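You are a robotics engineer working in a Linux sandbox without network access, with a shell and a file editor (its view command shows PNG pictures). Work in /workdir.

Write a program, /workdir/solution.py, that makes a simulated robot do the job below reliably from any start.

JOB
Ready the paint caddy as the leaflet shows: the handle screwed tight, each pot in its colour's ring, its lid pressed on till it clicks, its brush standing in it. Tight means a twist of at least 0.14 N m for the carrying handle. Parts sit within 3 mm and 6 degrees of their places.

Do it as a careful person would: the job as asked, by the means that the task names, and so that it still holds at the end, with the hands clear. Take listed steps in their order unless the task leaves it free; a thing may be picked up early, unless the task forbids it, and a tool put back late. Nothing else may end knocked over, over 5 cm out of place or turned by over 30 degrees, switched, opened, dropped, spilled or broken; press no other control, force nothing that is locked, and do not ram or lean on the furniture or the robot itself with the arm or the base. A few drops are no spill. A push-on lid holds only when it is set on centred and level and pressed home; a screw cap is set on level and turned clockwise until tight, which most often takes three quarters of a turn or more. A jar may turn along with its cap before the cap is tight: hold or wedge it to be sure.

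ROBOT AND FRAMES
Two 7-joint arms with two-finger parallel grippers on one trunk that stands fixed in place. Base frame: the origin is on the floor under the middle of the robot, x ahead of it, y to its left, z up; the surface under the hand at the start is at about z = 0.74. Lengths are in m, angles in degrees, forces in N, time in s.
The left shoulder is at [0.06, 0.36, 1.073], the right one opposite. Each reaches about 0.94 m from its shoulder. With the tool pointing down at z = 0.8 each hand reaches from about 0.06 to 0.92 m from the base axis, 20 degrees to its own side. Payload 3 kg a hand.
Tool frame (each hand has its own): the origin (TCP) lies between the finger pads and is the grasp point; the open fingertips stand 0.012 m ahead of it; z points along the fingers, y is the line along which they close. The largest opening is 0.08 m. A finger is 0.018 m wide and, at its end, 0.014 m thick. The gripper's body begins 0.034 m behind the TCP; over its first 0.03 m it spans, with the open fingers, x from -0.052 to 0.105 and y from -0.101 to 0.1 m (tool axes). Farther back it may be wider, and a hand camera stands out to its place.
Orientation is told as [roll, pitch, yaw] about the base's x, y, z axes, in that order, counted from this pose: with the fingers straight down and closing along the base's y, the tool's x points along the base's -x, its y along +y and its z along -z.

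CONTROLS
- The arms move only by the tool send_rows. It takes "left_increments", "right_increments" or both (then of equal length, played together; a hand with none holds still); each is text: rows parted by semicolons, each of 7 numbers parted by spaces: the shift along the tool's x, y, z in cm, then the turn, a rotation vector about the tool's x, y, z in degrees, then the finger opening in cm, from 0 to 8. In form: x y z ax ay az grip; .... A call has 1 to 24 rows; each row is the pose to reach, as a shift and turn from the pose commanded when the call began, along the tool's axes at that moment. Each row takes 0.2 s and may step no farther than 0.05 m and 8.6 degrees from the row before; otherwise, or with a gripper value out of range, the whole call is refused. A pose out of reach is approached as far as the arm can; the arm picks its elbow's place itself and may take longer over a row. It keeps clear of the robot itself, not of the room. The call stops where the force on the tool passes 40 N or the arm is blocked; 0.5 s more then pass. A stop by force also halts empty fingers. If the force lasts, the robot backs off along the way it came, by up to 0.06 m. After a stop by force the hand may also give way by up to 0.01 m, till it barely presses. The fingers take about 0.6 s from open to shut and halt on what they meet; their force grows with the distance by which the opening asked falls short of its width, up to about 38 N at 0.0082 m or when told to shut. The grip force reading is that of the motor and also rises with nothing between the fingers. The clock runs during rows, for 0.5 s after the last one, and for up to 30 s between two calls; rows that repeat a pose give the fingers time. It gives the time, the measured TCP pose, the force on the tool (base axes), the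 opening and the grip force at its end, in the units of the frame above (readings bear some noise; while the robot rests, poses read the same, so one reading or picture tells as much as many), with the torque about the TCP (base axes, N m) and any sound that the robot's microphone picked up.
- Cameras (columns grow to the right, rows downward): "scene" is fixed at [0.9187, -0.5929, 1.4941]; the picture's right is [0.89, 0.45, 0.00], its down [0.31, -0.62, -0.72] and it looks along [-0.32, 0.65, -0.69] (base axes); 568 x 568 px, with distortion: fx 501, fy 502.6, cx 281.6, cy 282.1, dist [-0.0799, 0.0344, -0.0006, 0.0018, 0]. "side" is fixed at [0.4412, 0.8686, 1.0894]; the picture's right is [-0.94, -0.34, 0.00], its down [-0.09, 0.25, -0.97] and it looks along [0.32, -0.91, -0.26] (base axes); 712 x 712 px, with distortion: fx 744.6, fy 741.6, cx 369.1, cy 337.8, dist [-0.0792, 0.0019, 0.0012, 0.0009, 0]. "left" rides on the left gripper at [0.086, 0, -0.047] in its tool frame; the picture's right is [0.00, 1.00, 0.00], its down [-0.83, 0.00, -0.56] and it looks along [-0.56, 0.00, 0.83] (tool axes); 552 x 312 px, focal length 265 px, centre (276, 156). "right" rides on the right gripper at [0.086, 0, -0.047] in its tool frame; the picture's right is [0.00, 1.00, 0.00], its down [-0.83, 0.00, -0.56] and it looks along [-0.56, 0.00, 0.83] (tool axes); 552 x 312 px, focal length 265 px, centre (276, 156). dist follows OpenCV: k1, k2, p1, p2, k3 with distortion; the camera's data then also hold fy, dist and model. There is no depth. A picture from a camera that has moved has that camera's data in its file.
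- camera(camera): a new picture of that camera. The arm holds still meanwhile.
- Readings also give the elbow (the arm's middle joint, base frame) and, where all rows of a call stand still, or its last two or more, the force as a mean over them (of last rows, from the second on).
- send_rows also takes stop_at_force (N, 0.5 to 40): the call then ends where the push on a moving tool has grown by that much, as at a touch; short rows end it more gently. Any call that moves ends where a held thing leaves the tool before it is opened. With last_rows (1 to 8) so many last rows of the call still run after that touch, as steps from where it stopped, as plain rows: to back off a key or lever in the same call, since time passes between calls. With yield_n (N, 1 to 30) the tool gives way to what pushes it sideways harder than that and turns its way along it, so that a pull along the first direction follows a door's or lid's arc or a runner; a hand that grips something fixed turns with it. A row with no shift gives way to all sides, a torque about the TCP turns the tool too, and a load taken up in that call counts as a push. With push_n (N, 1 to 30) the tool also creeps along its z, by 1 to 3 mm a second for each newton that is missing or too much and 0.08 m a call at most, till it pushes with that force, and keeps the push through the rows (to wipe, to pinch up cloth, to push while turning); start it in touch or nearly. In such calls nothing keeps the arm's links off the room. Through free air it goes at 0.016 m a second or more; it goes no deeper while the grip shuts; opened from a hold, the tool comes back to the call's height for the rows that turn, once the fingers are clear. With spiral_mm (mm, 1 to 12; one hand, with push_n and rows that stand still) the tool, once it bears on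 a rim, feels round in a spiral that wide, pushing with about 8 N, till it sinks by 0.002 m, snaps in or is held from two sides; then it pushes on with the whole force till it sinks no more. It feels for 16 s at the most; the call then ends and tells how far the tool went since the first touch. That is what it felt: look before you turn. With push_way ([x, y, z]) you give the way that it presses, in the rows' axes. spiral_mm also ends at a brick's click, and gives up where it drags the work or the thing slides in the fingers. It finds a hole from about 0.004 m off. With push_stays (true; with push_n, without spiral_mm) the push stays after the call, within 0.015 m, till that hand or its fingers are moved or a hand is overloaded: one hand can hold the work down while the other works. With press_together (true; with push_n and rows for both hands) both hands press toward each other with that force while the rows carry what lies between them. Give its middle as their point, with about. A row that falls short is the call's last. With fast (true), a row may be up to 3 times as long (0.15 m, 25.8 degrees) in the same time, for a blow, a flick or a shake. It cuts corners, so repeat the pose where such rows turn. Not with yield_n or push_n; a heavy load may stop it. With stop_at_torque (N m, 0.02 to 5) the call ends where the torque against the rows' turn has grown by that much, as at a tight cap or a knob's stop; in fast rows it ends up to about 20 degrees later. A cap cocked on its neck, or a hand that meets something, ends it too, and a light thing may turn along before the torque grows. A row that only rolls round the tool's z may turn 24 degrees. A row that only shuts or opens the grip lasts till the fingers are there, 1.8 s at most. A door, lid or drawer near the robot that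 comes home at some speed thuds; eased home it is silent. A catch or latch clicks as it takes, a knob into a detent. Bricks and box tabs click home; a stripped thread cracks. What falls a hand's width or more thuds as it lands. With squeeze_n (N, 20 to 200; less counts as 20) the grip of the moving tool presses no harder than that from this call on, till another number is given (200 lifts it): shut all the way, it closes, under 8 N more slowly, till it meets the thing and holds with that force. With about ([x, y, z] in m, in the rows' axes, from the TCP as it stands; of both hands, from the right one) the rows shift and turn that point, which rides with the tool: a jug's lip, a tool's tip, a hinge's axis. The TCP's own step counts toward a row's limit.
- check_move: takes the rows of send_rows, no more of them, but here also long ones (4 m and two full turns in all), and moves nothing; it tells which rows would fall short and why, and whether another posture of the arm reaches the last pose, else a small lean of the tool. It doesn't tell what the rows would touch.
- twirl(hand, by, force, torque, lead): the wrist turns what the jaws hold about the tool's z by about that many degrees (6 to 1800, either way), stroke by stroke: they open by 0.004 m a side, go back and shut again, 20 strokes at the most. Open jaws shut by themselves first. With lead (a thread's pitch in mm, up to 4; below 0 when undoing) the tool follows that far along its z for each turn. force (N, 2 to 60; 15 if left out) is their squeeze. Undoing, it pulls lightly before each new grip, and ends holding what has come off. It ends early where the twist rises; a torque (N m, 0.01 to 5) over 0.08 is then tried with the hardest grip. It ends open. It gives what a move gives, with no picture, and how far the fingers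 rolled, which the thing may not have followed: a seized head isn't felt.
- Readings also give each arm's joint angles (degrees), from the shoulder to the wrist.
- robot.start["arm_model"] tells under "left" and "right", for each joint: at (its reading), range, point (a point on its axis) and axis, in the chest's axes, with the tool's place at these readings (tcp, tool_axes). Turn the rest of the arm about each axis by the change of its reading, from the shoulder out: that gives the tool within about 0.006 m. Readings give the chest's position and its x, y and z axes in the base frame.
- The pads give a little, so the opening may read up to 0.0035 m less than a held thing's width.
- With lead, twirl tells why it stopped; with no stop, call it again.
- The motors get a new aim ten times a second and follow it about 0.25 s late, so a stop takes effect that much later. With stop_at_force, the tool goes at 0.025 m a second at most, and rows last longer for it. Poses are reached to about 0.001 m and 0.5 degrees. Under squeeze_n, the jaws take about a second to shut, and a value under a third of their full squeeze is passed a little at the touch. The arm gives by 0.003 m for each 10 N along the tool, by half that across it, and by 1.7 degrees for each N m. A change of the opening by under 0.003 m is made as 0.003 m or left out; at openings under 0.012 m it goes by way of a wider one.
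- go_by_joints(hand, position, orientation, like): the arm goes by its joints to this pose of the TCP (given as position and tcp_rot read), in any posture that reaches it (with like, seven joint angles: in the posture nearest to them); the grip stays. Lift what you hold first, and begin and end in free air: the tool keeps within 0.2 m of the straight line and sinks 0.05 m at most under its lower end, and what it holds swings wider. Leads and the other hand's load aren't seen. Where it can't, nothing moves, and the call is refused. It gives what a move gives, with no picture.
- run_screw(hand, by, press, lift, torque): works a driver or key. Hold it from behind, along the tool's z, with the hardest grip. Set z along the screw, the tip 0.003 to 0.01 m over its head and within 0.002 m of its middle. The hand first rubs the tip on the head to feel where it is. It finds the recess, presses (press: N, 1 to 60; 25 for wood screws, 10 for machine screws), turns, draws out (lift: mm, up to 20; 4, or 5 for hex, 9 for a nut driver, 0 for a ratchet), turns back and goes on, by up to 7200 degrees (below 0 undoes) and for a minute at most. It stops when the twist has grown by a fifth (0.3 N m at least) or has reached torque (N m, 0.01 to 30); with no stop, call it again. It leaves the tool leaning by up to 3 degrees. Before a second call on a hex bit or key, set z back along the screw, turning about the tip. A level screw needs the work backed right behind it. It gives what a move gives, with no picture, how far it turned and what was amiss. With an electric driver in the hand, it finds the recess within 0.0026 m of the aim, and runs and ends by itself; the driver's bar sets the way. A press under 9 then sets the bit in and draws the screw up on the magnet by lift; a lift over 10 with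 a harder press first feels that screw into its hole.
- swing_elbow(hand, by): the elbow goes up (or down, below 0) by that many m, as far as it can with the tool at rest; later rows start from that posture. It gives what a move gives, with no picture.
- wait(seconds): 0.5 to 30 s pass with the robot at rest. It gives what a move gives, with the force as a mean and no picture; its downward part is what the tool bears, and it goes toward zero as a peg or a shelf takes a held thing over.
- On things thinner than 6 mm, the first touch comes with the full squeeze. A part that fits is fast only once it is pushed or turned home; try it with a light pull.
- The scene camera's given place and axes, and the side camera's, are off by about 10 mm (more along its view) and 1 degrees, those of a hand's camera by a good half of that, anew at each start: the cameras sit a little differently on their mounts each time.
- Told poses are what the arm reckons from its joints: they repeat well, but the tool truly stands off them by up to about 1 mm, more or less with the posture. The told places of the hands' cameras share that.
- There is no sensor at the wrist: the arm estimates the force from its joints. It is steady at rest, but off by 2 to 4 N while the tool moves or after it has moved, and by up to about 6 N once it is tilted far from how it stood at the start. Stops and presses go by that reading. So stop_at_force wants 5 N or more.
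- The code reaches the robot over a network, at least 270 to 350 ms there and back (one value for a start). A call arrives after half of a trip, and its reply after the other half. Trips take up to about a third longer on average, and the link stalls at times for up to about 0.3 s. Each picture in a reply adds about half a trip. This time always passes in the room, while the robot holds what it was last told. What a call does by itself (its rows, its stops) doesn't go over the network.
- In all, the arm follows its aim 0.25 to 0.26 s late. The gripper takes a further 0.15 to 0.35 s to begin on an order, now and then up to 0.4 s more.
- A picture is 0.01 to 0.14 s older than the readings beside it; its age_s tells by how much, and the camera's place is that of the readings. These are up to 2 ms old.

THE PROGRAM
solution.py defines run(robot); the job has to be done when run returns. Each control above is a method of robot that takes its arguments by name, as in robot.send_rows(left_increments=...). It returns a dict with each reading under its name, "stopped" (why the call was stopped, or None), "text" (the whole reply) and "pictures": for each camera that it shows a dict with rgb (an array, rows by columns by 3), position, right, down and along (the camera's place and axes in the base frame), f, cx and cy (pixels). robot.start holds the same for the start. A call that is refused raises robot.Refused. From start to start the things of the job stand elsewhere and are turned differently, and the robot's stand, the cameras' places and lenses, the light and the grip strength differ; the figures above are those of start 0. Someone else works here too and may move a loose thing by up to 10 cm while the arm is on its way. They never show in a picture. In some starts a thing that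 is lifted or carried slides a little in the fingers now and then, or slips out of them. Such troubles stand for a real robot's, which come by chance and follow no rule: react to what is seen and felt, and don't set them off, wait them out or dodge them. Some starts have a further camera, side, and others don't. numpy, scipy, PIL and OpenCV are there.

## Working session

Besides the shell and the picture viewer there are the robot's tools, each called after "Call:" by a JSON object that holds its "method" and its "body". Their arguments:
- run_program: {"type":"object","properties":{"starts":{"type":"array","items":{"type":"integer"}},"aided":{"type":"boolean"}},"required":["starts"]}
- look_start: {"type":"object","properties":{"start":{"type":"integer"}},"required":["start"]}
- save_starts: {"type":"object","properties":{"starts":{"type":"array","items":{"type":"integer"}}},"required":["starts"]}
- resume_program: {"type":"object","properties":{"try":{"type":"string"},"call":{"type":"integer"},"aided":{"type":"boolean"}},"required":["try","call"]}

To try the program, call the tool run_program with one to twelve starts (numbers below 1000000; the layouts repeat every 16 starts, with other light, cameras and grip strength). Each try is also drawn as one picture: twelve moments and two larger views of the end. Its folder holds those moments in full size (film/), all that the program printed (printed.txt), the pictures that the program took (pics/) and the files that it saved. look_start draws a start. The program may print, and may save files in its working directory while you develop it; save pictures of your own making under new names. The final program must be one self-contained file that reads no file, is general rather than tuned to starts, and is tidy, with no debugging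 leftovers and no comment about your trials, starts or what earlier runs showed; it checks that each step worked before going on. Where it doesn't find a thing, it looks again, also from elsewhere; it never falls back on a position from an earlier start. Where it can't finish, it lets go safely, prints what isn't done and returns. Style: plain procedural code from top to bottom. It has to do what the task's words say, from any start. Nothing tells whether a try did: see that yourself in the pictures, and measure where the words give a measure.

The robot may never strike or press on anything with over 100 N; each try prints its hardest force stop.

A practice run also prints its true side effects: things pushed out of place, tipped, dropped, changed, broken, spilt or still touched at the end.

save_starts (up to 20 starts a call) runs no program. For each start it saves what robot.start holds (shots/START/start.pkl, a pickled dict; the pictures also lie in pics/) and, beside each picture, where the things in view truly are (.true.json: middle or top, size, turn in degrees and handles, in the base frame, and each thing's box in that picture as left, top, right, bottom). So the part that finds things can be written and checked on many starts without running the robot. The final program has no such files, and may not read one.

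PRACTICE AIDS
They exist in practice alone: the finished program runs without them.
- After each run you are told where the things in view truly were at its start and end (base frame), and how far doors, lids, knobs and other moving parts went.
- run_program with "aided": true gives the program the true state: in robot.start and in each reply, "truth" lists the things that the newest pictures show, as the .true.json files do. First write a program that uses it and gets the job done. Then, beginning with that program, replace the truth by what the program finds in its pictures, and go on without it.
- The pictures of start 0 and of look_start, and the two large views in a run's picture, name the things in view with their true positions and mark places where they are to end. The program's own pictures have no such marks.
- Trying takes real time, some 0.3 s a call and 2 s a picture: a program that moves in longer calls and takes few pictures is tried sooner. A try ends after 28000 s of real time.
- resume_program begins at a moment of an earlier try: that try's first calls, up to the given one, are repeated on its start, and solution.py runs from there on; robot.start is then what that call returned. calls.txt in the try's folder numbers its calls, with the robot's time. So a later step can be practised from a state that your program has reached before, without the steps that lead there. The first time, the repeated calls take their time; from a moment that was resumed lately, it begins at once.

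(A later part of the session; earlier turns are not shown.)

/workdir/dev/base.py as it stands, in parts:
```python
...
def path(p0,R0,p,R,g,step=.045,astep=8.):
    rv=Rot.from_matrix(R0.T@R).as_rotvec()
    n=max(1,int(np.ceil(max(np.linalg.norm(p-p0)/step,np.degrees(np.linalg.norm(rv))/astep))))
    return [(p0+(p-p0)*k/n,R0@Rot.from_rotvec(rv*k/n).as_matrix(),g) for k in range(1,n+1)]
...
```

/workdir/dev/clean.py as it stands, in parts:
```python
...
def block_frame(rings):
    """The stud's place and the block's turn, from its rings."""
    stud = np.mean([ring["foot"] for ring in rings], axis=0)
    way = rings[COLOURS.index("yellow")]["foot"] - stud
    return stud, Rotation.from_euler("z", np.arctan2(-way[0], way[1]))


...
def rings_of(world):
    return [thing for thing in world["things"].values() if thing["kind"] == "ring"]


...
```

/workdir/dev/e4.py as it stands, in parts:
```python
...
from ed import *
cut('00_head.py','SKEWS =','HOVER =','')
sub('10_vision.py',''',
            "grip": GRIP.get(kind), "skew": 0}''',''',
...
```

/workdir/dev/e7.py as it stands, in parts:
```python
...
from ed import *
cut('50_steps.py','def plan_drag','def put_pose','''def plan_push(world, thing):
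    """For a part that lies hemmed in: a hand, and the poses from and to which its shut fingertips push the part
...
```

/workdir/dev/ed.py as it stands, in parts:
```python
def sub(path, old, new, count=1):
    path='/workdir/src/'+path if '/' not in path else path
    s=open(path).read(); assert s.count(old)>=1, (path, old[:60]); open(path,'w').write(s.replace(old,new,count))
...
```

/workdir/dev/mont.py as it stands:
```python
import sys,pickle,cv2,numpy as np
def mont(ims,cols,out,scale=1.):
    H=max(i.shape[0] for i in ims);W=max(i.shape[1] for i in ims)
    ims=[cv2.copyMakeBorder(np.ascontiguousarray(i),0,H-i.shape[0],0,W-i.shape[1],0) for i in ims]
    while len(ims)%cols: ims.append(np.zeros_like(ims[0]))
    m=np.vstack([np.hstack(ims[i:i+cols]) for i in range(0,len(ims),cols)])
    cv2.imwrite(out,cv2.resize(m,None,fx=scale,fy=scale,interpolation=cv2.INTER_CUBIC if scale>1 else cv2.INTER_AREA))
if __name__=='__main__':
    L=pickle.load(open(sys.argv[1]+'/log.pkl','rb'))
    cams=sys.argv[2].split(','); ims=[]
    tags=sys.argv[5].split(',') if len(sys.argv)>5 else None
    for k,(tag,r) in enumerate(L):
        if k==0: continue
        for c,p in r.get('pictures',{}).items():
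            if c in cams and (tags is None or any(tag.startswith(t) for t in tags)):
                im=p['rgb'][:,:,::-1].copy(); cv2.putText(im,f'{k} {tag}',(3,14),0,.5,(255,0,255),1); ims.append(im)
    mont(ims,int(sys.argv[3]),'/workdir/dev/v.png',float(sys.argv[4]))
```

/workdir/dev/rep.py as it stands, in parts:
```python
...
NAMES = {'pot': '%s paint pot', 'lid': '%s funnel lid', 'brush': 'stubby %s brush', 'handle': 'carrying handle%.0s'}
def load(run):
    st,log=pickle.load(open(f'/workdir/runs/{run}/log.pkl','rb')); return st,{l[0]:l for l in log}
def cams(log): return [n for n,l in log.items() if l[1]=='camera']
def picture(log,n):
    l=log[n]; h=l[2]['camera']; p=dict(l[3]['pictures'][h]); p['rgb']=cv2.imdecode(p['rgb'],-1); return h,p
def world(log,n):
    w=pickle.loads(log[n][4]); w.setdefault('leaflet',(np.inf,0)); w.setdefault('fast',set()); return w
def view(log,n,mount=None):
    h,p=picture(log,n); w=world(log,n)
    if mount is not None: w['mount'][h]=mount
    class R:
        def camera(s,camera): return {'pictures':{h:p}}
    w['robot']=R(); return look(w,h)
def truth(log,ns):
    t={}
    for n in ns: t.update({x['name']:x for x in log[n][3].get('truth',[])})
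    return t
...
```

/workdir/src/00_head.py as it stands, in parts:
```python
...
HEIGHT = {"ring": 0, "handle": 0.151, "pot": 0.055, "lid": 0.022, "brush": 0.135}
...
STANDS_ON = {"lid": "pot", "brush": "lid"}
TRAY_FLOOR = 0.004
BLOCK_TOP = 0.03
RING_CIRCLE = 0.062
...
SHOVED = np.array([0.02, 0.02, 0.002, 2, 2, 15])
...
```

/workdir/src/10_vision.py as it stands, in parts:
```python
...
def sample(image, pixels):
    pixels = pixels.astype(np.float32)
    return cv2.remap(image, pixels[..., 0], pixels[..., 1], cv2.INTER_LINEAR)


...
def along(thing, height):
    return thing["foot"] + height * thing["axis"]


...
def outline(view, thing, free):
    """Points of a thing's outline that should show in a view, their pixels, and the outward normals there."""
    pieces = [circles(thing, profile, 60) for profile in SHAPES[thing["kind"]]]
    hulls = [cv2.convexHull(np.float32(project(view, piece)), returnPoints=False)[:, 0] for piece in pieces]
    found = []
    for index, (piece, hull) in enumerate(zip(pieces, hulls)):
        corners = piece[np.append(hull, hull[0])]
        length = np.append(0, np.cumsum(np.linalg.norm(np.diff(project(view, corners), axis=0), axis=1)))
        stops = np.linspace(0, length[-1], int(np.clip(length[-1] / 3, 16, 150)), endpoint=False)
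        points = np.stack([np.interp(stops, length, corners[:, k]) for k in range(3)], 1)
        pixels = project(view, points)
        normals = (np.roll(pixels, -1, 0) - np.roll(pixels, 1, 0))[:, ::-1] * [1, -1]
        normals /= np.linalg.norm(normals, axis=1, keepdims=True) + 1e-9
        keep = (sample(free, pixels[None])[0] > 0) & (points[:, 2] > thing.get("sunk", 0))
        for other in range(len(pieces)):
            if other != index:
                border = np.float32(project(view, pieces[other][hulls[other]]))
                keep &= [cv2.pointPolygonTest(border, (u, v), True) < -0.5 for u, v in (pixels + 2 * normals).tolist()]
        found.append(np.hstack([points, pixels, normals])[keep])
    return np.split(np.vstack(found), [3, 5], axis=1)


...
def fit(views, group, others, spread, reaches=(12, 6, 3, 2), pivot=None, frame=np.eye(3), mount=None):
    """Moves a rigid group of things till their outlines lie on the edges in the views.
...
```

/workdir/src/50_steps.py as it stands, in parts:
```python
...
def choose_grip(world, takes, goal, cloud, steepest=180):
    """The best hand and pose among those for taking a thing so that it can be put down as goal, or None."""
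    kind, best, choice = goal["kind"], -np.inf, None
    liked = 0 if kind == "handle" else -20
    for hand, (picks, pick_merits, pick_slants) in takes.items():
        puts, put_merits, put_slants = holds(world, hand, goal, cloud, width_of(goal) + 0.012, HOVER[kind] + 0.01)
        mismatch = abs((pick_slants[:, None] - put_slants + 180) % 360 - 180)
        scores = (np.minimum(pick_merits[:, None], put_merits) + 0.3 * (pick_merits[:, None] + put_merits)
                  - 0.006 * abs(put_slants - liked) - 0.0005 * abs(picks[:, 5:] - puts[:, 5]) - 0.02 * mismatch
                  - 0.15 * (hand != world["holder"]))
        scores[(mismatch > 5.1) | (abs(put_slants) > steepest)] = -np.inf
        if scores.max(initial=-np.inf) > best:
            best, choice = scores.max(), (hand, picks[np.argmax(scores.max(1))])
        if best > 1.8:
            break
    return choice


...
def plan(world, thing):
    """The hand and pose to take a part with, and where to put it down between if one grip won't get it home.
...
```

```bash
cd /workdir && cat dev/rep.py dev/t26.py dev/build.sh dev/harness.py dev/sc2.py dev/brief.sh dev/ed.py; ls runs | tail -20
```

```text
import sys,pickle,time; sys.path.insert(0,'/workdir/dev')
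import clean as C
from clean import *
NAMES = {'pot': '%s paint pot', 'lid': '%s funnel lid', 'brush': 'stubby %s brush', 'handle': 'carrying handle%.0s'}
def load(run):
    st,log=pickle.load(open(f'/workdir/runs/{run}/log.pkl','rb')); return st,{l[0]:l for l in log}
def cams(log): return [n for n,l in log.items() if l[1]=='camera']
def picture(log,n):
    l=log[n]; h=l[2]['camera']; p=dict(l[3]['pictures'][h]); p['rgb']=cv2.imdecode(p['rgb'],-1); return h,p
def world(log,n):
    w=pickle.loads(log[n][4]); w.setdefault('leaflet',(np.inf,0)); w.setdefault('fast',set()); return w
def view(log,n,mount=None):
    h,p=picture(log,n); w=world(log,n)
    if mount is not None: w['mount'][h]=mount
    class R:
        def camera(s,camera): return {'pictures':{h:p}}
    w['robot']=R(); return look(w,h)
def truth(log,ns):
    t={}
    for n in ns: t.update({x['name']:x for x in log[n][3].get('truth',[])})
    return t
def show(w,tr):
    for (k,c),t in w['things'].items():
        if k!='ring':
            x=tr.get(NAMES[k]%c); print('  ',c,k,'placed' if t.get('placed') else '',(t['foot']*1000).round(1),'tilt %.1f'%tilt_of(t),x and ((along(t,HEIGHT[k]/2)-x['centre'])*1000).round(1))
def draw(log,n,v,things,others=None,scale=2):
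    im=cv2.resize(picture(log,n)[1]['rgb'],None,fx=scale,fy=scale,interpolation=cv2.INTER_CUBIC)[...,::-1].copy()
    for t in things:
        pts,px,nr=outline(v,t,usable(v,t,others or things))
        if not len(px): continue
        off=edge_offsets(v,t['colour'],px,nr,3)
        for p,o in zip(px,off): cv2.circle(im,tuple(np.int32((p+0.5)*scale)),1,(0,255,0) if abs(o)<1.2 else (0,0,0) if np.isnan(o) else (255,0,255),-1)
    return im
from rep import *
from mont import mont
# usage: run kind:colour n...   draws the believed outline before the look
st,log=load(sys.argv[1]); ims=[]
for a in sys.argv[2:]:
    kind,col,n=a.split(':'); n=int(n); w=world(log,n); v=view(log,n); t=w['things'][kind,col]
    im=draw(log,n,v,[t],list(w['things'].values()),1.2); cv2.putText(im,str(n),(3,14),0,.5,(255,0,255),1); ims.append(im)
mont(ims,2,'dev/v.png',1)
#!/bin/bash
cd /workdir; cat src/*.py > dev/clean.py
if [ "$1" = final ]; then cp dev/clean.py solution.py; else cat dev/clean.py dev/harness.py $1 > solution.py; fi
python3 -m py_compile solution.py && wc -l dev/clean.py


# ================= development harness =================
import pickle as _pk, time as _tm, traceback as _tb
_LOG = []; _W = {}; _N = [0]
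_NAMES = {'pot': '%s paint pot', 'lid': '%s funnel lid', 'brush': 'stubby %s brush', 'handle': 'carrying handle%.0s'}
def _r(a, k=1000, d=1): return ' '.join('%.*f' % (d, v * k) for v in np.ravel(a))
class _Bot:
    def __init__(s, r): s.r = r; s.start = r.start; s.Refused = r.Refused
    def __getattr__(s, n):
        f = getattr(s.r, n)
        def g(**k):
            _N[0] += 1
            x = f(**k)
            y = dict(x)
            if x.get('pictures'):
                y['pictures'] = {c: dict(p, rgb=cv2.imencode('.png', p['rgb'])[1]) for c, p in x['pictures'].items()}
                if 'truth' in x: _W['truth'] = {t['name']: t for t in x['truth']}
            w = _W.get('w')
            _LOG.append((_N[0], n, k, y, _pk.dumps({a: b for a, b in w.items() if a != 'robot'}) if w and n == 'camera' else None))
            if n == 'send_rows':
                h = 'left' if 'left_increments' in k else 'right'
                ex = [l for l in x['text'].split('\n') if not l.startswith(('left_', 'right_', 'chest', 'time_s')) and 'joints allow' not in l and 'asked' not in l]
                print('  #%d %s n=%d %s t=%.0f p=%s r=%s F=%s Tz=%.2f o=%.1f/%.0f%s %s' % (_N[0], h[0], k[h + '_increments'].count(';') + 1, ','.join('%s=%s' % (a[-6:], b) for a, b in k.items() if 'incr' not in a), x['time_s'], _r(x[h + '_position']), _r(x[h + '_tcp_rot'], 1), _r(x[h + '_force'], 1), x[h + '_wrist_torque'][2], x[h + '_opening'] * 1000, x[h + '_grip_force'], ' STOP' if x['stopped'] else '', ex or ''))
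            elif n == 'go_by_joints': print('  #%d joints' % _N[0], x[k['hand'] + '_joint angles'], x[k['hand'] + '_position'], x['stopped'])
            elif n == 'check_move' and 'would fall short' in x['text']: print('  #%d check:' % _N[0], x['text'][:260].replace('\n', ' | '))
            elif n == 'camera': print('  #%d picture %s' % (_N[0], k['camera']))
            return x
        return g
def _tr(t):
    x = _W.get('truth', {}).get(_NAMES.get(t['kind'], '%s') % t['colour'])
    return '' if not x else ' | true %s tilt %s err %s' % (_r(x['centre'], d=0), x['tilt'], _r(along(t, HEIGHT[t['kind']] / 2) - x['centre']))
def _th(t): return '%s %s foot %s ax %s s%.2f%s' % (t['colour'], t['kind'], _r(t['foot']), _r(t['axis'][:2], 57.3), t.get('score', 0), _tr(t))
def _wrap(name, after=None, before=None):
    f = globals()[name]
    def g(*a, **k):
        if before: before(*a, **k)
        t = _tm.time(); r = f(*a, **k)
        if after: after(r, _tm.time() - t, *a, **k)
        return r
    globals()[name] = g
_wrap('fit', lambda r, t, *a, **k: _W.update(fit=r))
_wrap('fit_part', None, lambda w, n: is_placed(w, n) or print('=====', n, 'real %.0f' % (_tm.time() - _W['t0'])))
_wrap('take_stock', lambda r, t, w, v: print('  stock %.1fs missing' % t, w['missing'], 'leaflet', np.round(w['leaflet'], 3), *['\n  #   ' + _th(x) for x in w['things'].values() if not x.get('placed')]))
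_wrap('set_up', None, lambda w: _W.update(w=w))
def _sb(w, s, e):
    _W['backs'] = _W.get('backs', 0) + 1
    _W['same'] = _W.get('same', 0) + 1 if _W.get('last') == (s, str(e)) else 0; _W['last'] = (s, str(e))
    if not isinstance(e, RuntimeError) or _W['same'] > 6 or _W['backs'] > _W.get('limit', 9): raise SystemExit('stop: %r' % e)
_wrap('set_back', None, _sb)
_wrap('check_caddy', lambda r, t, w: print('  checked', [n for n in PARTS if not is_placed(w, n)]))
_wrap('find_route', lambda r, t, w, h, a, b, room: (r is None or t > 5) and print('  route', room, r is not None, '%.1fs' % t))
_wrap('calibrate', lambda r, t, w, h: print('  calibrated', h, _r(w['mount'][h]), 'stud', _r(block_frame(rings_of(w))[0]), 'share %.2f' % _W['fit'][0]))
_wrap('plan', lambda r, t, w, th: print('  plan %.1fs' % t, r and (r[0], r[1].round(3), th['grip'], r[2] and _th(r[2]))))
_wrap('plan_push', lambda r, t, w, th: print('  push %.1fs' % t, r[0], r[1].round(3), r[2][:2].round(3)))
_wrap('see_again', lambda r, t, w, v, g, *a: print('  see', 'NOT' if r is None else 'few' if r is g else 'ok', '%.2f n %d' % _W['fit'], _th((r or g)[0]) if len(g) == 1 else 'stud %s yaw %.2f' % (_r(block_frame((r or g)[:3])[0]), block_frame((r or g)[:3])[1].as_rotvec(degrees=True)[2])))
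_wrap('take_hold', lambda r, t, w, h, th, *p: print('  held %.2f n %d' % _W['fit'], 'in hand', _r(th['in_hand'][0]), 'slant %.1f' % np.degrees(np.arctan2(th['in_hand'][1][0], -th['in_hand'][1][2])), _th(th)))
_wrap('see_load', lambda r, t, w, v: print('  load share %.2f n %d' % _W['fit'], 'in hand', _r(w['load']['in_hand'][0]), 'slant %.1f y %.1f' % (np.degrees(np.arctan2(w['load']['in_hand'][1][0], -w['load']['in_hand'][1][2])), 57.3 * w['load']['in_hand'][1][1]), _th(w['load'])))
_wrap('lower', lambda r, t, *a: print('  touched at %.1f' % (r * 1000)))
_run = run
def run(robot):
    _W['t0'] = _tm.time()
    import sys, io
    out = sys.stdout; sys.stdout = open('full.txt', 'w')
    try: _run(_Bot(robot))
    except BaseException: _tb.print_exc(file=sys.stdout)
    finally:
        sys.stdout.close(); sys.stdout = out
        print(''.join(l for l in open('full.txt') if not l.startswith(('  ', '====')))[-500:], end='')
        _pk.dump((robot.start, _LOG), open('log.pkl', 'wb')); print('real', round(_tm.time() - _W['t0']), 'calls', _N[0])


# forced drops
_send = send; _D = {'done': set(), 'rng': None}; _W['limit'] = 18
_WHICH = lambda rng: {('handle', 'brown'), ('lid', COLOURS[rng.integers(3)]), *product(['brush'], COLOURS), ('pot', COLOURS[rng.integers(3)])}
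def send(w, h, poses, **o):
    l = w['load']
    if _D['rng'] is None:
        _D['rng'] = np.random.default_rng(int(abs(w['robot'].start['left_position'][0]) * 1e4) + _SEED); _D['which'] = _WHICH(_D['rng'])
    if l is not None and name_of(l) in _D['which'] - _D['done'] and len(poses) > 6 and not o:
        _D['done'].add(name_of(l))
        run_ = np.cumsum(np.linalg.norm(np.diff(poses[:, :2], axis=0, prepend=poses[:1, :2]), axis=1))
        k = 1 + int(np.searchsorted(run_, run_[-1] * _D['rng'].uniform(0.2, 0.85)))
        if k > 8: _send(w, h, poses[:k - 8]); poses = poses[k - 8:]; k = 8
        print('DROP', name_of(l), _r(poses[k - 1, :3], d=0))
        rs = rows(pose_of(w, h), poses[:k + 4], 0).split('; ')
        rs = [r if i < k - 1 else r.rsplit(' ', 1)[0] + ' %.1f' % (100 * width_of(l) + 1.0) for i, r in enumerate(rs)]
        w['reading'] = w['robot'].send_rows(**{h + '_increments': '; '.join(rs)})
        w['load'] = None; set_fingers(w, h, 0)
        raise RuntimeError('it slipped out of the fingers')
    return _send(w, h, poses, **o)
_SEED = 0
#!/bin/bash
for r in "$@"; do echo "== $r"; grep "^DROP\|^[a-zA-Z]\|^  push\|^  plan None\|thud\|STOP \[" runs/$r/full.txt | sed -e 's/ l n=.*STOP/ STOP/; s/ r n=.*STOP/ STOP/' | cut -c1-130 | uniq -c | cut -c5-; done
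def sub(path, old, new, count=1):
    path='/workdir/src/'+path if '/' not in path else path
    s=open(path).read(); assert s.count(old)>=1, (path, old[:60]); open(path,'w').write(s.replace(old,new,count))
def cut(path, start, end, new):
    path='/workdir/src/'+path if '/' not in path else path
    s=open(path).read(); i=s.index(start); j=s.index(end,i) if end else len(s); open(path,'w').write(s[:i]+new+s[j:])
009_start1
012_start1
013_start0
013_start11
013_start14
013_start8
014_start14
014_start8
015_start2
016_start3
016_start4
016_start5
017_start6
017_start7
018_start12
018_start9
019_start13
020_start13
021_start15
021_start16
```

```bash
cd /workdir && dev/brief.sh runs/021_start15 runs/021_start16 | cut -c1-220
```

```text
== runs/021_start15
== runs/021_start16grep: runs/runs/021_start15/full.txt: No such file or directory
grep: runs/runs/021_start16/full.txt: No such file or directory
```

```bash
cd /workdir && dev/brief.sh 021_start15 021_start16 | cut -c1-220; python3 dev/t26.py 021_start15 brush:blue:465 brush:blue:655 2>&1 | tail -3; grep -n "#46[0-9] \|#65[3-7] " -A1 runs/021_start15/full.txt | cut -c1-220 | head -40
```

```text
== 021_start15
  1 DROP ('handle', 'brown') 690 178 936
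  1 brown handle: it slipped out of the fingers
  1   #85 STOP ['stopped in row 3 (left hand): the held thing left the tool; the commanded pose is now the measured one']
  1 brown handle: it slipped out of the fingers
  1   #213 STOP ['stopped in row 3 (left hand): the held thing left the tool; the commanded pose is now the measured one']
  1 blue pot: it slipped out of the fingers
  1   #234 STOP ['stopped in row 3 (left hand): the held thing left the tool; the commanded pose is now the measured one']
  1 blue pot: it slipped out of the fingers
  1 DROP ('pot', 'blue') 701 178 844
  1 blue pot: it slipped out of the fingers
  1 blue pot: the block is no longer where it was
  1 DROP ('lid', 'blue') 717 35 969
  1   #367 l n=12  t=679 p=694.5 146.9 985.4 r=0.3 -20.7 -70.0 F=-2.0 1.5 0.7 Tz=0.08 o=65.0/0 ['heard: thud']
  1 blue lid: it slipped out of the fingers
  1 DROP ('brush', 'red') 719 -69 960
  1   #440 r n=12  t=809 p=705.7 40.5 971.4 r=0.1 -19.9 89.8 F=1.2 0.8 1.2 Tz=-0.08 o=23.3/0 ['heard: thud']
  1 red brush: it slipped out of the fingers
  4 red brush: it is no longer where it was
  1 DROP ('brush', 'blue') 745 137 966
  1   #560 l n=12  t=1046 p=712.2 166.2 970.0 r=0.4 -29.8 -59.9 F=-3.3 -0.3 0.8 Tz=-0.02 o=23.0/0 ['heard: thud']
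  1 blue brush: it slipped out of the fingers
  1   #610 STOP ['stopped in row 4 (left hand): the held thing left the tool; the commanded pose is now the measured one']
  1 yellow brush: it slipped out of the fingers
  1 DROP ('brush', 'yellow') 604 28 966
  1 yellow brush: it slipped out of the fingers
  1   #658 STOP ['stops so far: 1, the hardest at 40 N', 'stopped in row 1 (right hand): the force on the tool passed its limit at 40 
  1 yellow brush: stopped in row 1 (right hand): the force on the tool passed its limit at 40 N (the readings are from after the stop)
  1 yellow brush: it is no longer where it was
  1   #715 STOP ['stops so far: 1, the hardest at 40 N']
  1 red brush: it is no longer where it was
  1 Traceback (most recent call last):
  1 RuntimeError: it is no longer where it was
  1 During handling of the above exception, another exception occurred:
  1 Traceback (most recent call last):
  1 SystemExit: stop: RuntimeError('it is no longer where it was')
== 021_start16
  1 DROP ('handle', 'brown') 788 254 940
  1 brown handle: it slipped out of the fingers
  1 DROP ('pot', 'blue') 797 340 834
  1 blue pot: it slipped out of the fingers
  1 blue pot: it doesn't sit as it should
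  1 red lid: it is no longer where it was
  1 DROP ('lid', 'red') 793 38 950
  1 red lid: it slipped out of the fingers
  3 red lid: it can't be put there as it is held
  1 DROP ('brush', 'red') 776 41 966
  1 red brush: it slipped out of the fingers
  4 red brush: no hand can take it where it is
  1 DROP ('brush', 'yellow') 675 -155 951
  1   #561 l n=9  t=1020 p=671.5 -41.2 963.7 r=0.3 -30.1 -12.0 F=0.1 0.9 -1.7 Tz=-0.11 o=23.0/0 ['heard: thud']
  1 yellow brush: it slipped out of the fingers
  1 DROP ('brush', 'blue') 647 -58 958
  1   #632 r n=12  t=1156 p=628.6 51.7 967.5 r=-0.2 -20.5 -20.1 F=1.0 -3.6 -1.1 Tz=0.13 o=23.2/0 ['heard: thud']
  1 blue brush: it slipped out of the fingers
  3 red brush: no hand can take it where it is
  1 Traceback (most recent call last):
  1 RuntimeError: no hand can take it where it is
  1 During handling of the above exception, another exception occurred:
  1 Traceback (most recent call last):
  1 SystemExit: stop: RuntimeError('no hand can take it where it is')
667:  #460 picture left
668-  stock 1.3s missing [] leaflet [0.825 0.08 ] 
--
677:  #462 l n=22  t=853 p=422.3 681.5 1041.2 r=0.0 0.1 19.8 F=-0.9 0.0 0.5 Tz=0.21 o=66.7/0 
678:  #464 r n=24  t=860 p=757.4 -30.1 815.3 r=0.0 -25.3 71.1 F=3.0 0.9 0.7 Tz=0.02 o=31.0/0 
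679:  #465 picture right
680-  see ok 0.85 n 47 red brush foot 753.6 -43.9 748.8 ax 18.6 54.1 s0.75 | true 770 0 747 tilt 90 err 5.5 19.7 -2.6
--
682:  #466 r n=3  t=862 p=757.1 -29.8 864.4 r=0.0 -25.3 71.0 F=1.5 1.7 0.7 Tz=0.06 o=31.0/0 
683:  #468 r n=23  t=868 p=421.1 -680.6 1042.3 r=-0.2 -0.1 -19.8 F=1.3 0.1 -0.8 Tz=-0.19 o=31.0/0 
684-  #470 l n=11  t=872 p=580.2 420.2 1049.5 r=0.1 -0.3 0.1 F=-3.4 1.4 0.4 Tz=0.06 o=66.7/0 
--
939:  #654 r n=23  t=1218 p=638.6 2.7 843.4 r=0.0 -20.0 90.8 F=2.1 0.3 0.1 Tz=0.00 o=31.0/0 
940:  #655 picture right
941-  see ok 0.81 n 53 yellow brush foot 639.8 -50.7 778.9 ax -1.0 57.3 s0.56 | true 640 5 776 tilt 90 err -1.4 11.7 0.4
942:  #656 r n=1  t=1220 p=640.6 14.1 826.5 r=0.0 -19.9 90.7 F=0.4 -0.1 0.6 Tz=-0.17 o=31.0/0 
943:  #657 r n=3 _force=8 t=1222 p=639.9 13.3 785.4 r=-0.1 -19.9 91.2 F=0.7 0.8 3.1 Tz=0.14 o=30.7/0 
944-  #658 r n=1 eeze_n=200 t=1224 p=640.7 13.0 785.5 r=0.1 -20.2 91.1 F=1.3 0.4 2.2 Tz=-0.04 o=11.8/31 STOP ['stops so far: 1, the hardest at 40 N', 'stopped in row 1 (right hand): the force on the tool passed its limit
```

```bash
cd /workdir && python3 dev/t26.py 021_start15 brush:red:465 brush:yellow:655 2>&1 | tail -3; sed -n 935,960p runs/021_start15/full.txt | cut -c1-330
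```

```text
  #   yellow brush foot 639.3 -61.9 775.8 ax -0.7 57.3 s0.56 | true 640 5 776 tilt 90 err -1.5 0.6 0.1
  plan 1.9s ('right', array([ 6.3900e-01,  3.0000e-03,  7.8700e-01,  0.0000e+00, -2.0000e+01,
        9.0721e+01]), 0.065, 'yellow brush foot 466.3 -28.9 746.5 ax 0.0 57.3 s0.00 | true 640 5 776 tilt 90 err -173.7 33.6 -29.5')
  #652 l n=21  t=1212 p=420.6 679.8 1040.4 r=0.3 0.1 19.9 F=-1.9 -1.7 -0.5 Tz=0.07 o=12.0/0 
  #654 r n=23  t=1218 p=638.6 2.7 843.4 r=0.0 -20.0 90.8 F=2.1 0.3 0.1 Tz=0.00 o=31.0/0 
  #655 picture right
  see ok 0.81 n 53 yellow brush foot 639.8 -50.7 778.9 ax -1.0 57.3 s0.56 | true 640 5 776 tilt 90 err -1.4 11.7 0.4
  #656 r n=1  t=1220 p=640.6 14.1 826.5 r=0.0 -19.9 90.7 F=0.4 -0.1 0.6 Tz=-0.17 o=31.0/0 
  #657 r n=3 _force=8 t=1222 p=639.9 13.3 785.4 r=-0.1 -19.9 91.2 F=0.7 0.8 3.1 Tz=0.14 o=30.7/0 
  #658 r n=1 eeze_n=200 t=1224 p=640.7 13.0 785.5 r=0.1 -20.2 91.1 F=1.3 0.4 2.2 Tz=-0.04 o=11.8/31 STOP ['stops so far: 1, the hardest at 40 N', 'stopped in row 1 (right hand): the force on the tool passed its limit at 40 N (the readings are from after the stop); the commanded pose is now the measured one']
yellow brush: stopped in row 1 (right hand): the force on the tool passed its limit at 40 N (the readings are from after the stop); the commanded pose is now the measured one
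  #659 r n=1  t=1226 p=640.3 12.9 786.0 r=0.0 -20.2 91.1 F=2.2 1.1 0.4 Tz=-0.07 o=24.0/0 ['stops so far: 1, the hardest at 40 N']
  #660 r n=3  t=1227 p=640.8 12.3 835.5 r=0.0 -20.1 91.1 F=1.1 0.1 0.5 Tz=-0.14 o=24.0/0 ['stops so far: 1, the hardest at 40 N']
  #662 r n=24  t=1233 p=419.4 -680.3 1038.5 r=0.1 0.2 -20.1 F=0.1 0.4 0.3 Tz=-0.02 o=24.0/0 ['stops so far: 1, the hardest at 40 N']
  #664 l n=11  t=1237 p=579.4 420.0 1050.2 r=0.1 0.2 0.2 F=-1.1 -1.0 1.2 Tz=0.09 o=12.0/0 ['stops so far: 1, the hardest at 40 N']
  #665 picture left
  #667 l n=10  t=1240 p=578.8 170.3 1050.5 r=-0.1 -0.2 0.0 F=-1.9 -0.5 -0.4 Tz=0.01 o=12.0/0 ['stops so far: 1, the hardest at 40 N']
  #668 picture left
  #670 l n=10  t=1244 p=579.4 -60.7 1049.9 r=0.1 -0.1 -0.4 F=-1.9 -0.4 0.0 Tz=0.17 o=12.0/0 ['stops so far: 1, the hardest at 40 N']
  #671 picture left
  stock 0.7s missing [] leaflet [0.825 0.06 ] 
  #   red ring foot 704.9 42.1 770.0 ax -0.0 0.0 s0.00 
  #   yellow ring foot 607.6 87.6 770.0 ax -0.0 0.0 s0.00 
  #   blue ring foot 695.7 149.1 770.0 ax -0.0 0.0 s0.00 
  #   red brush foot 748.2 -61.4 747.4 ax 17.0 54.7 s0.69 | true 770 0 747 tilt 90 err -1.7 3.0 0.7 
  #   yellow brush foot 636.3 -60.7 783.6 ax 2.3 56.9 s0.90 | true 640 5 776 tilt 90 err -1.0 1.3 -0.0
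```

View /workdir/dev/v.png

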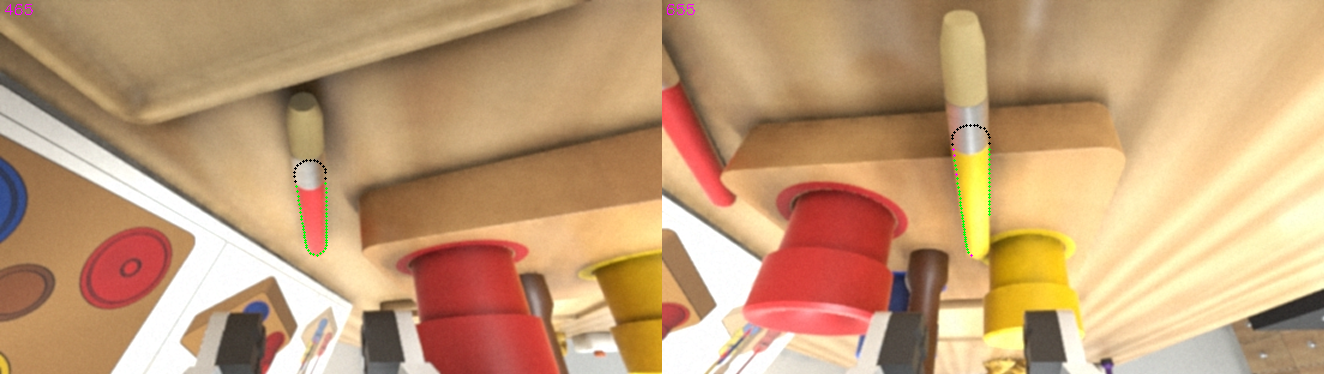

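```bash
cd /workdir && cat > /tmp/e.py <<'EOF'
import sys; sys.path.insert(0,'/workdir/dev')
from ed import *
sub('10_vision.py','''        keep = (sample(free, pixels[None])[0] > 0) & (points[:, 2] > thing.get("sunk", 0))
''','''        keep = (sample(free, pixels[None])[0] > 0) & (points[:, 2] > thing.get("sunk", 0))
        if thing["kind"] == "brush" and (view["eye"] - along(thing, FERRULE)) @ thing["axis"] < 0:
            keep &= (points - thing["foot"]) @ thing["axis"] > FERRULE + 0.001
''')
sub('00_head.py','''TRAY_FLOOR = 0.004
''','''FERRULE = 0.0415                                                        # where a brush's ferrule hides its colour
TRAY_FLOOR = 0.004
''')
EOF
python3 /tmp/e.py && dev/build.sh && cat > dev/t27.py <<'EOF'
from rep import *
st,log=load(sys.argv[1])
for a in sys.argv[2:]:
    kind,col,n=a.split(':'); n=int(n); w=world(log,n); v=view(log,n); t=w['things'][kind,col]; tr=truth(log,[n])[NAMES[kind]%col]
    g=dict(t); r=fit([v],[g],list(w['things'].values()),SHOVED,(20,10,5,3,2))
    print(n,r,'before',((along(t,HEIGHT[kind]/2)-tr['centre'])*1000).round(1),'after',((along(g,HEIGHT[kind]/2)-tr['centre'])*1000).round(1))
EOF
grep -n "see .* red brush\|see .* yellow brush\|see .* blue brush" -B1 runs/021_start15/full.txt | grep "picture" | head -40 | tr '\n' ' '; python3 dev/t27.py 021_start15 brush:red:465 brush:yellow:655
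```

```text
1347 dev/clean.py
636-  #433 picture right 679-  #465 picture right 712-  #488 picture right 745-  #511 picture right 780-  #537 picture right 801-  #552 picture left 845-  #585 picture left 874-  #605 picture left 899-  #624 picture left 940-  #655 picture right 975-  #682 picture right 1006-  #705 picture right 1026-  #720 picture right 1086-  #768 picture right 465 (np.float64(0.9772727272727273), 44) before [-1.5  0.3 -0.8] after [ 1.2  7.  -2.1]
655 (np.float64(1.0), 47) before [-1.5  0.6  0.1] after [-1.3  2.6  0.9]
```

```bash
cd /workdir && grep -n "can't be put" -B14 runs/021_start16/full.txt | cut -c1-260 | head -70
```

```text
399-  #   yellow brush foot 676.7 -241.9 744.7 ax 0.0 0.1 s0.82 | true 676 -240 811 tilt 0 err 0.7 -1.8 1.2 
400-  #   blue brush foot 751.6 -238.7 745.8 ax -0.0 0.0 s0.76 | true 751 -237 811 tilt 0 err 0.6 -1.7 2.3
401-  plan 1.6s ('right', array([ 8.1600e-01, -5.9000e-02,  7.6900e-01,  0.0000e+00,  3.0000e+01,
402-       -8.6992e+01]), 0.0019999999999999983, 'red lid foot 494.3 104.7 767.5 ax 0.0 57.3 s0.00 | true 816 -60 760 tilt 158 err -321.7 175.7 7.5')
403-  #275 l n=23  t=490 p=422.1 681.1 1041.1 r=0.1 0.3 19.8 F=-0.3 -0.5 -1.2 Tz=-0.01 o=12.0/0 
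404-  #277 r n=24  t=496 p=816.8 -58.9 823.6 r=0.2 29.9 -87.0 F=-2.1 0.3 0.1 Tz=-0.20 o=72.9/0 
405-  #278 picture right
406-  see ok 1.00 n 113 red lid foot 815.9 -56.1 771.4 ax 0.5 -21.3 s0.87 | true 816 -60 760 tilt 158 err -0.0 -0.2 1.2
407-  #279 r n=1  t=498 p=816.2 -54.8 809.3 r=-0.3 30.1 -88.6 F=-1.1 0.5 -0.6 Tz=-0.24 o=72.9/0 
408-  #280 r n=2 _force=8 t=500 p=815.9 -55.4 768.4 r=0.2 29.9 -88.8 F=-0.5 1.2 -0.1 Tz=-0.03 o=72.9/0 
409-  #281 r n=1 eeze_n=200 t=502 p=815.9 -55.5 768.4 r=0.1 29.9 -88.8 F=-0.7 1.2 -0.1 Tz=-0.03 o=54.3/31 
410-  #282 picture right
411-  held 0.68 n 79 in hand 2.0 -0.1 -1.3 slant -128.7 red lid foot 815.8 -56.4 771.3 ax 0.5 -21.3 s0.87 | true 816 -60 760 tilt 158 err -0.1 -0.5 1.1
412-  #283 r n=3  t=504 p=815.9 -55.1 812.9 r=0.1 29.8 -88.9 F=-0.1 2.2 -1.7 Tz=-0.16 o=54.3/31 
413:red lid: it can't be put there as it is held
--
448-  #   yellow brush foot 676.7 -241.8 744.4 ax -0.0 0.1 s0.84 | true 676 -240 811 tilt 0 err 0.6 -1.7 0.9 
449-  #   blue brush foot 751.7 -238.7 745.4 ax -0.1 0.0 s0.76 | true 751 -237 811 tilt 0 err 0.6 -1.7 1.9
450-  plan 1.6s ('right', array([ 8.160e-01, -5.800e-02,  7.680e-01,  0.000e+00,  3.000e+01,
451-       -8.725e+01]), 0.0019999999999999983, 'red lid foot 494.2 104.6 767.5 ax 0.0 57.3 s0.00 | true 817 -59 760 tilt 159 err -322.8 174.6 7.5')
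452-  #308 l n=23  t=553 p=418.8 680.1 1038.5 r=-0.1 0.0 19.8 F=-0.4 0.4 -1.6 Tz=0.05 o=12.0/0 
453-  #310 r n=24  t=559 p=817.1 -59.9 821.7 r=-0.3 29.8 -87.4 F=0.0 1.4 0.0 Tz=-0.11 o=73.1/0 
454-  #311 picture right
455-  see ok 1.00 n 115 red lid foot 816.5 -55.7 771.5 ax 0.8 -20.8 s0.85 | true 817 -59 760 tilt 159 err -0.4 -0.6 1.2
456-  #312 r n=1  t=561 p=816.7 -54.0 808.7 r=-0.1 30.2 -87.8 F=-0.4 0.6 -0.6 Tz=-0.02 o=73.1/0 
457-  #313 r n=2 _force=8 t=563 p=816.9 -54.9 768.5 r=0.0 30.0 -88.0 F=-0.5 1.7 -0.2 Tz=0.00 o=73.1/0 
458-  #314 r n=1 eeze_n=200 t=565 p=817.0 -55.1 769.5 r=0.1 30.0 -88.0 F=-0.6 1.6 -0.2 Tz=-0.09 o=54.1/30 
459-  #315 picture right
460-  held 0.72 n 81 in hand 1.5 -0.1 -0.4 slant -129.1 red lid foot 816.6 -55.9 771.2 ax 1.0 -20.8 s0.85 | true 817 -59 760 tilt 159 err -0.2 -0.9 0.9
461-  #316 r n=3  t=567 p=817.1 -55.5 815.1 r=0.1 30.0 -88.0 F=-1.3 1.3 -0.9 Tz=-0.13 o=54.1/31 
462:red lid: it can't be put there as it is held
--
495-  #   yellow brush foot 676.4 -241.9 744.6 ax 0.1 0.1 s0.83 | true 676 -240 811 tilt 0 err 0.5 -1.8 1.1 
496-  #   blue brush foot 751.5 -238.8 744.1 ax 0.0 -0.0 s0.75 | true 751 -237 811 tilt 0 err 0.5 -1.8 0.6
497-  plan 1.6s ('right', array([ 8.170e-01, -5.800e-02,  7.680e-01,  0.000e+00,  3.000e+01,
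498-       -8.714e+01]), 0.0019999999999999983, 'red lid foot 494.1 104.6 767.5 ax 0.0 57.3 s0.00 | true 817 -59 760 tilt 159 err -322.9 174.6 7.5')
499-  #338 l n=23  t=610 p=417.9 678.8 1039.1 r=-0.1 0.0 20.2 F=-1.5 1.0 -2.1 Tz=-0.06 o=12.0/0 
500-  #340 r n=24  t=617 p=817.0 -57.7 824.5 r=0.1 30.3 -87.1 F=-0.1 0.4 -1.3 Tz=-0.16 o=73.1/0 
501-  #341 picture right
502-  see ok 1.00 n 112 red lid foot 816.9 -55.9 771.3 ax 0.6 -21.0 s0.84 | true 817 -59 760 tilt 159 err -0.0 -0.9 1.1
503-  #342 r n=1  t=618 p=817.0 -55.4 808.2 r=-0.1 29.8 -88.3 F=-0.9 0.2 -0.5 Tz=-0.10 o=73.1/0 
504-  #343 r n=2 _force=8 t=621 p=816.6 -53.8 769.2 r=-0.1 29.8 -88.7 F=-1.6 1.1 -0.5 Tz=-0.06 o=73.1/0 
505-  #344 r n=1 eeze_n=200 t=623 p=816.8 -54.0 769.4 r=0.0 29.8 -88.7 F=-1.7 1.1 -0.7 Tz=-0.05 o=54.3/31 
506-  #345 picture right
507-  held 0.70 n 79 in hand 0.4 -0.1 -0.9 slant -129.0 red lid foot 816.5 -55.9 771.2 ax 0.6 -21.0 s0.84 | true 817 -59 760 tilt 159 err -0.3 -0.9 1.0
508-  #346 r n=3  t=625 p=817.2 -54.0 813.4 r=-0.1 29.8 -88.8 F=-0.8 1.0 -1.4 Tz=-0.12 o=54.3/32 
509:red lid: it can't be put there as it is held
```

```bash
cd /workdir && cat > /tmp/e.py <<'EOF'
import sys; sys.path.insert(0,'/workdir/dev')
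from ed import *
sub('50_steps.py','''        mismatch = abs((pick_slants[:, None] - put_slants + 180) % 360 - 180)
        scores = (np.minimum(pick_merits[:, None], put_merits) + 0.3 * (pick_merits[:, None] + put_merits)
                  - 0.006 * abs(put_slants - liked) - 0.0005 * abs(picks[:, 5:] - puts[:, 5]) - 0.02 * mismatch
                  - 0.15 * (hand != world["holder"]))
        scores[(mismatch > 5.1) | (abs(put_slants) > steepest)] = -np.inf
''','''        mismatch = (pick_slants[:, None] - put_slants + 180) % 360 - 180
        scores = (np.minimum(pick_merits[:, None], put_merits) + 0.3 * (pick_merits[:, None] + put_merits)
                  - 0.006 * abs(put_slants - liked) - 0.0005 * abs(picks[:, 5:] - puts[:, 5]) - 0.02 * abs(mismatch)
                  - 0.15 * (hand != world["holder"]))
        between_puts = (abs(mismatch - 4) < 5).any(1) & (abs(mismatch + 4) < 5).any(1)
        scores[(abs(mismatch) > 5.1) | (abs(put_slants) > steepest) | ~between_puts[:, None]] = -np.inf
''')
EOF
python3 /tmp/e.py && dev/build.sh && cat dev/t18.py && cat > dev/t28.py <<'EOF'
from rep import *
st,log=load(sys.argv[1])
for a in sys.argv[2:]:
    kind,col,n=a.split(':'); n=int(n); w=world(log,n); t=w['things'][kind,col]; w.setdefault('bumps',[])
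    print(t['foot'].round(3),t['axis'].round(2))
    r=plan(w,t); print(r and (r[0],r[1].round(3),t['grip'],r[2] and (r[2]['foot'].round(3),r[2]['axis'].round(2))))
EOF
python3 dev/t28.py 021_start16 lid:red:278 lid:red:311; grep -n "no hand can" -B8 runs/021_start16/full.txt | cut -c1-200 | tail -22
```

```text
1348 dev/clean.py
import sys; sys.path.insert(0,'dev')
import mock as M
from clean import *
import clean as C, copy, time, collections
rng=np.random.default_rng(int(sys.argv[2])); kind=sys.argv[1]; res=collections.Counter()
for s in range(16):
    st,things,lf=M.layout(s)
    for trial in range(3):
        w={"arms":st["arm_model"],"chest":np.array(st["chest position"]),"holder":"left","table":0.74,"things":copy.deepcopy(things),"fixtures":{},"bumps":[],"load":None}
        if lf is not None: w['fixtures']['leaflet']=leaflet_points(*lf,np.arange(0,0.27,0.015),0.74)
        note_rack(w)
        order=[PARTS[0],*product(("pot","lid","brush"),COLOURS)]
        name=(kind,'brown' if kind=='handle' else COLOURS[rng.integers(3)])
        for n in order[:order.index(name)]: w['things'][n].update(place_for(w,*n,driven=True),placed=True)
        t=w['things'][name]; a=t['foot'].copy(); b=place_for(w,*name)['foot']; cloud=obstacles(w,t)
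        for _ in range(200):
            mid=a+(b-a)*rng.random()+rng.normal(size=3)*0.04; ang=rng.random()*6.283; ax=np.array([np.cos(ang),np.sin(ang),0])
            st_,tu=block_frame(rings_of(w)); loc=tu.inv().apply(mid-st_)-[0,0.0155,0]
            mid[2]=(0.77 if (abs(loc[:2])<[0.09,0.085]).all() else 0.742)+RADIUS[kind]
            if mid[2]<0.77: mid[2]=RADIUS[kind]+(0.744 if cv2.pointPolygonTest(cv2.convexHull(np.float32(w['fixtures']['rim'][:,:2])),tuple(map(float,mid[:2])),False)>0 else 0.74)
            t.update(foot=mid-HEIGHT[kind]/2*ax,axis=ax)
            pts=np.array([along(t,h) for h in np.linspace(0,HEIGHT[kind],12)])
            c2=cloud[cloud[:,2]>mid[2]-RADIUS[kind]+0.002]
            if np.linalg.norm((c2[:,None]-pts)[...,:2],axis=2).min()>RADIUS[kind]+0.002: break
        t0=time.time()
        try:
            c=M.real['plan'](w,t)
            if c is None: plan_push(w,t); r='h push'
            else: h,p,stop=c; r='%s %s'%(h,'direct' if stop is None else 'stand' if tilt_of(stop)<1 else 'lie')
        except RuntimeError as e: r='FAIL'; print(s,name,mid.round(3),ax.round(2),'stud',st_.round(3),'%.1fs'%(time.time()-t0))
        res[r.split(' ',1)[-1]]+=1
print(kind,dict(res))
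[ 0.816 -0.058  0.77 ] [ 0.02 -0.37 -0.93]
('right', array([ 8.1600e-01, -5.9000e-02,  7.6900e-01,  0.0000e+00,  3.5000e+01,
       -8.6992e+01]), 0.0019999999999999983, (array([0.494, 0.105, 0.768]), array([0., 1., 0.])))
[ 0.816 -0.058  0.77 ] [ 0.02 -0.36 -0.93]
('right', array([ 8.160e-01, -5.800e-02,  7.680e-01,  0.000e+00,  3.500e+01,
       -8.725e+01]), 0.0019999999999999983, (array([0.494, 0.105, 0.768]), array([0., 1., 0.])))
1036:red brush: no hand can take it where it is
--
1062-    ~~~~~~~^^^^^^^^^^^^^
1063-  File "solution.py", line 1244, in work_on
1064-    push(world, *plan_push(world, thing))
1065-                 ~~~~~~~~~^^^^^^^^^^^^^^
1066-  File "solution.py", line 1382, in g
1067-    t = _tm.time(); r = f(*a, **k)
1068-                        ~^^^^^^^^^
1069-  File "solution.py", line 960, in plan_push
1070:    raise RuntimeError("no hand can take it where it is")
1071:RuntimeError: no hand can take it where it is
--
1086-    set_back(world, f"{name[1]} {name[0]}", trouble)
1087-    ~~~~~~~~^^^^^^^^^^^^^^^^^^^^^^^^^^^^^^^^^^^^^^^^
1088-  File "solution.py", line 1381, in g
1089-    if before: before(*a, **k)
1090-               ~~~~~~^^^^^^^^^
1091-  File "solution.py", line 1393, in _sb
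1092-    if not isinstance(e, RuntimeError) or _W['same'] > 6 or _W['backs'] > _W.get('limit', 9): raise SystemExit('stop: %r' % e)
1093-                                                                                              ^^^^^^^^^^^^^^^^^^^^^^^^^^^^^^^^
1094:SystemExit: stop: RuntimeError('no hand can take it where it is')
```

```bash
cd /workdir && cat > /tmp/t.py <<'EOF'
import sys; sys.path.insert(0,'/workdir/dev')
from rep import *
from mont import mont
st,log=load('021_start16'); cs=cams(log); print(cs[-8:])
mont([picture(log,n)[1]['rgb'][...,::-1].copy() for n in cs[-4:]],2,'dev/v.png',1)
w=world(log,cs[-1]); t=w['things']['brush','red']; print(t)
print(block_frame(rings_of(w))[0], block_frame(rings_of(w))[1].as_rotvec(degrees=True), w['leaflet'])
EOF
python3 /tmp/t.py
```

```text
[727, 730, 733, 737, 740, 743, 746, 749]
{'kind': 'brush', 'colour': 'red', 'foot': array([ 0.83069   , -0.05552003,  0.74480218]), 'axis': array([-0.99898931, -0.03984686,  0.02079882]), 'grip': 0.035, 'score': np.float64(0.720543773206946)}
[0.70356254 0.09753913 0.77000466] [  0.           0.         149.37434621] [0.925 0.08 ]
```

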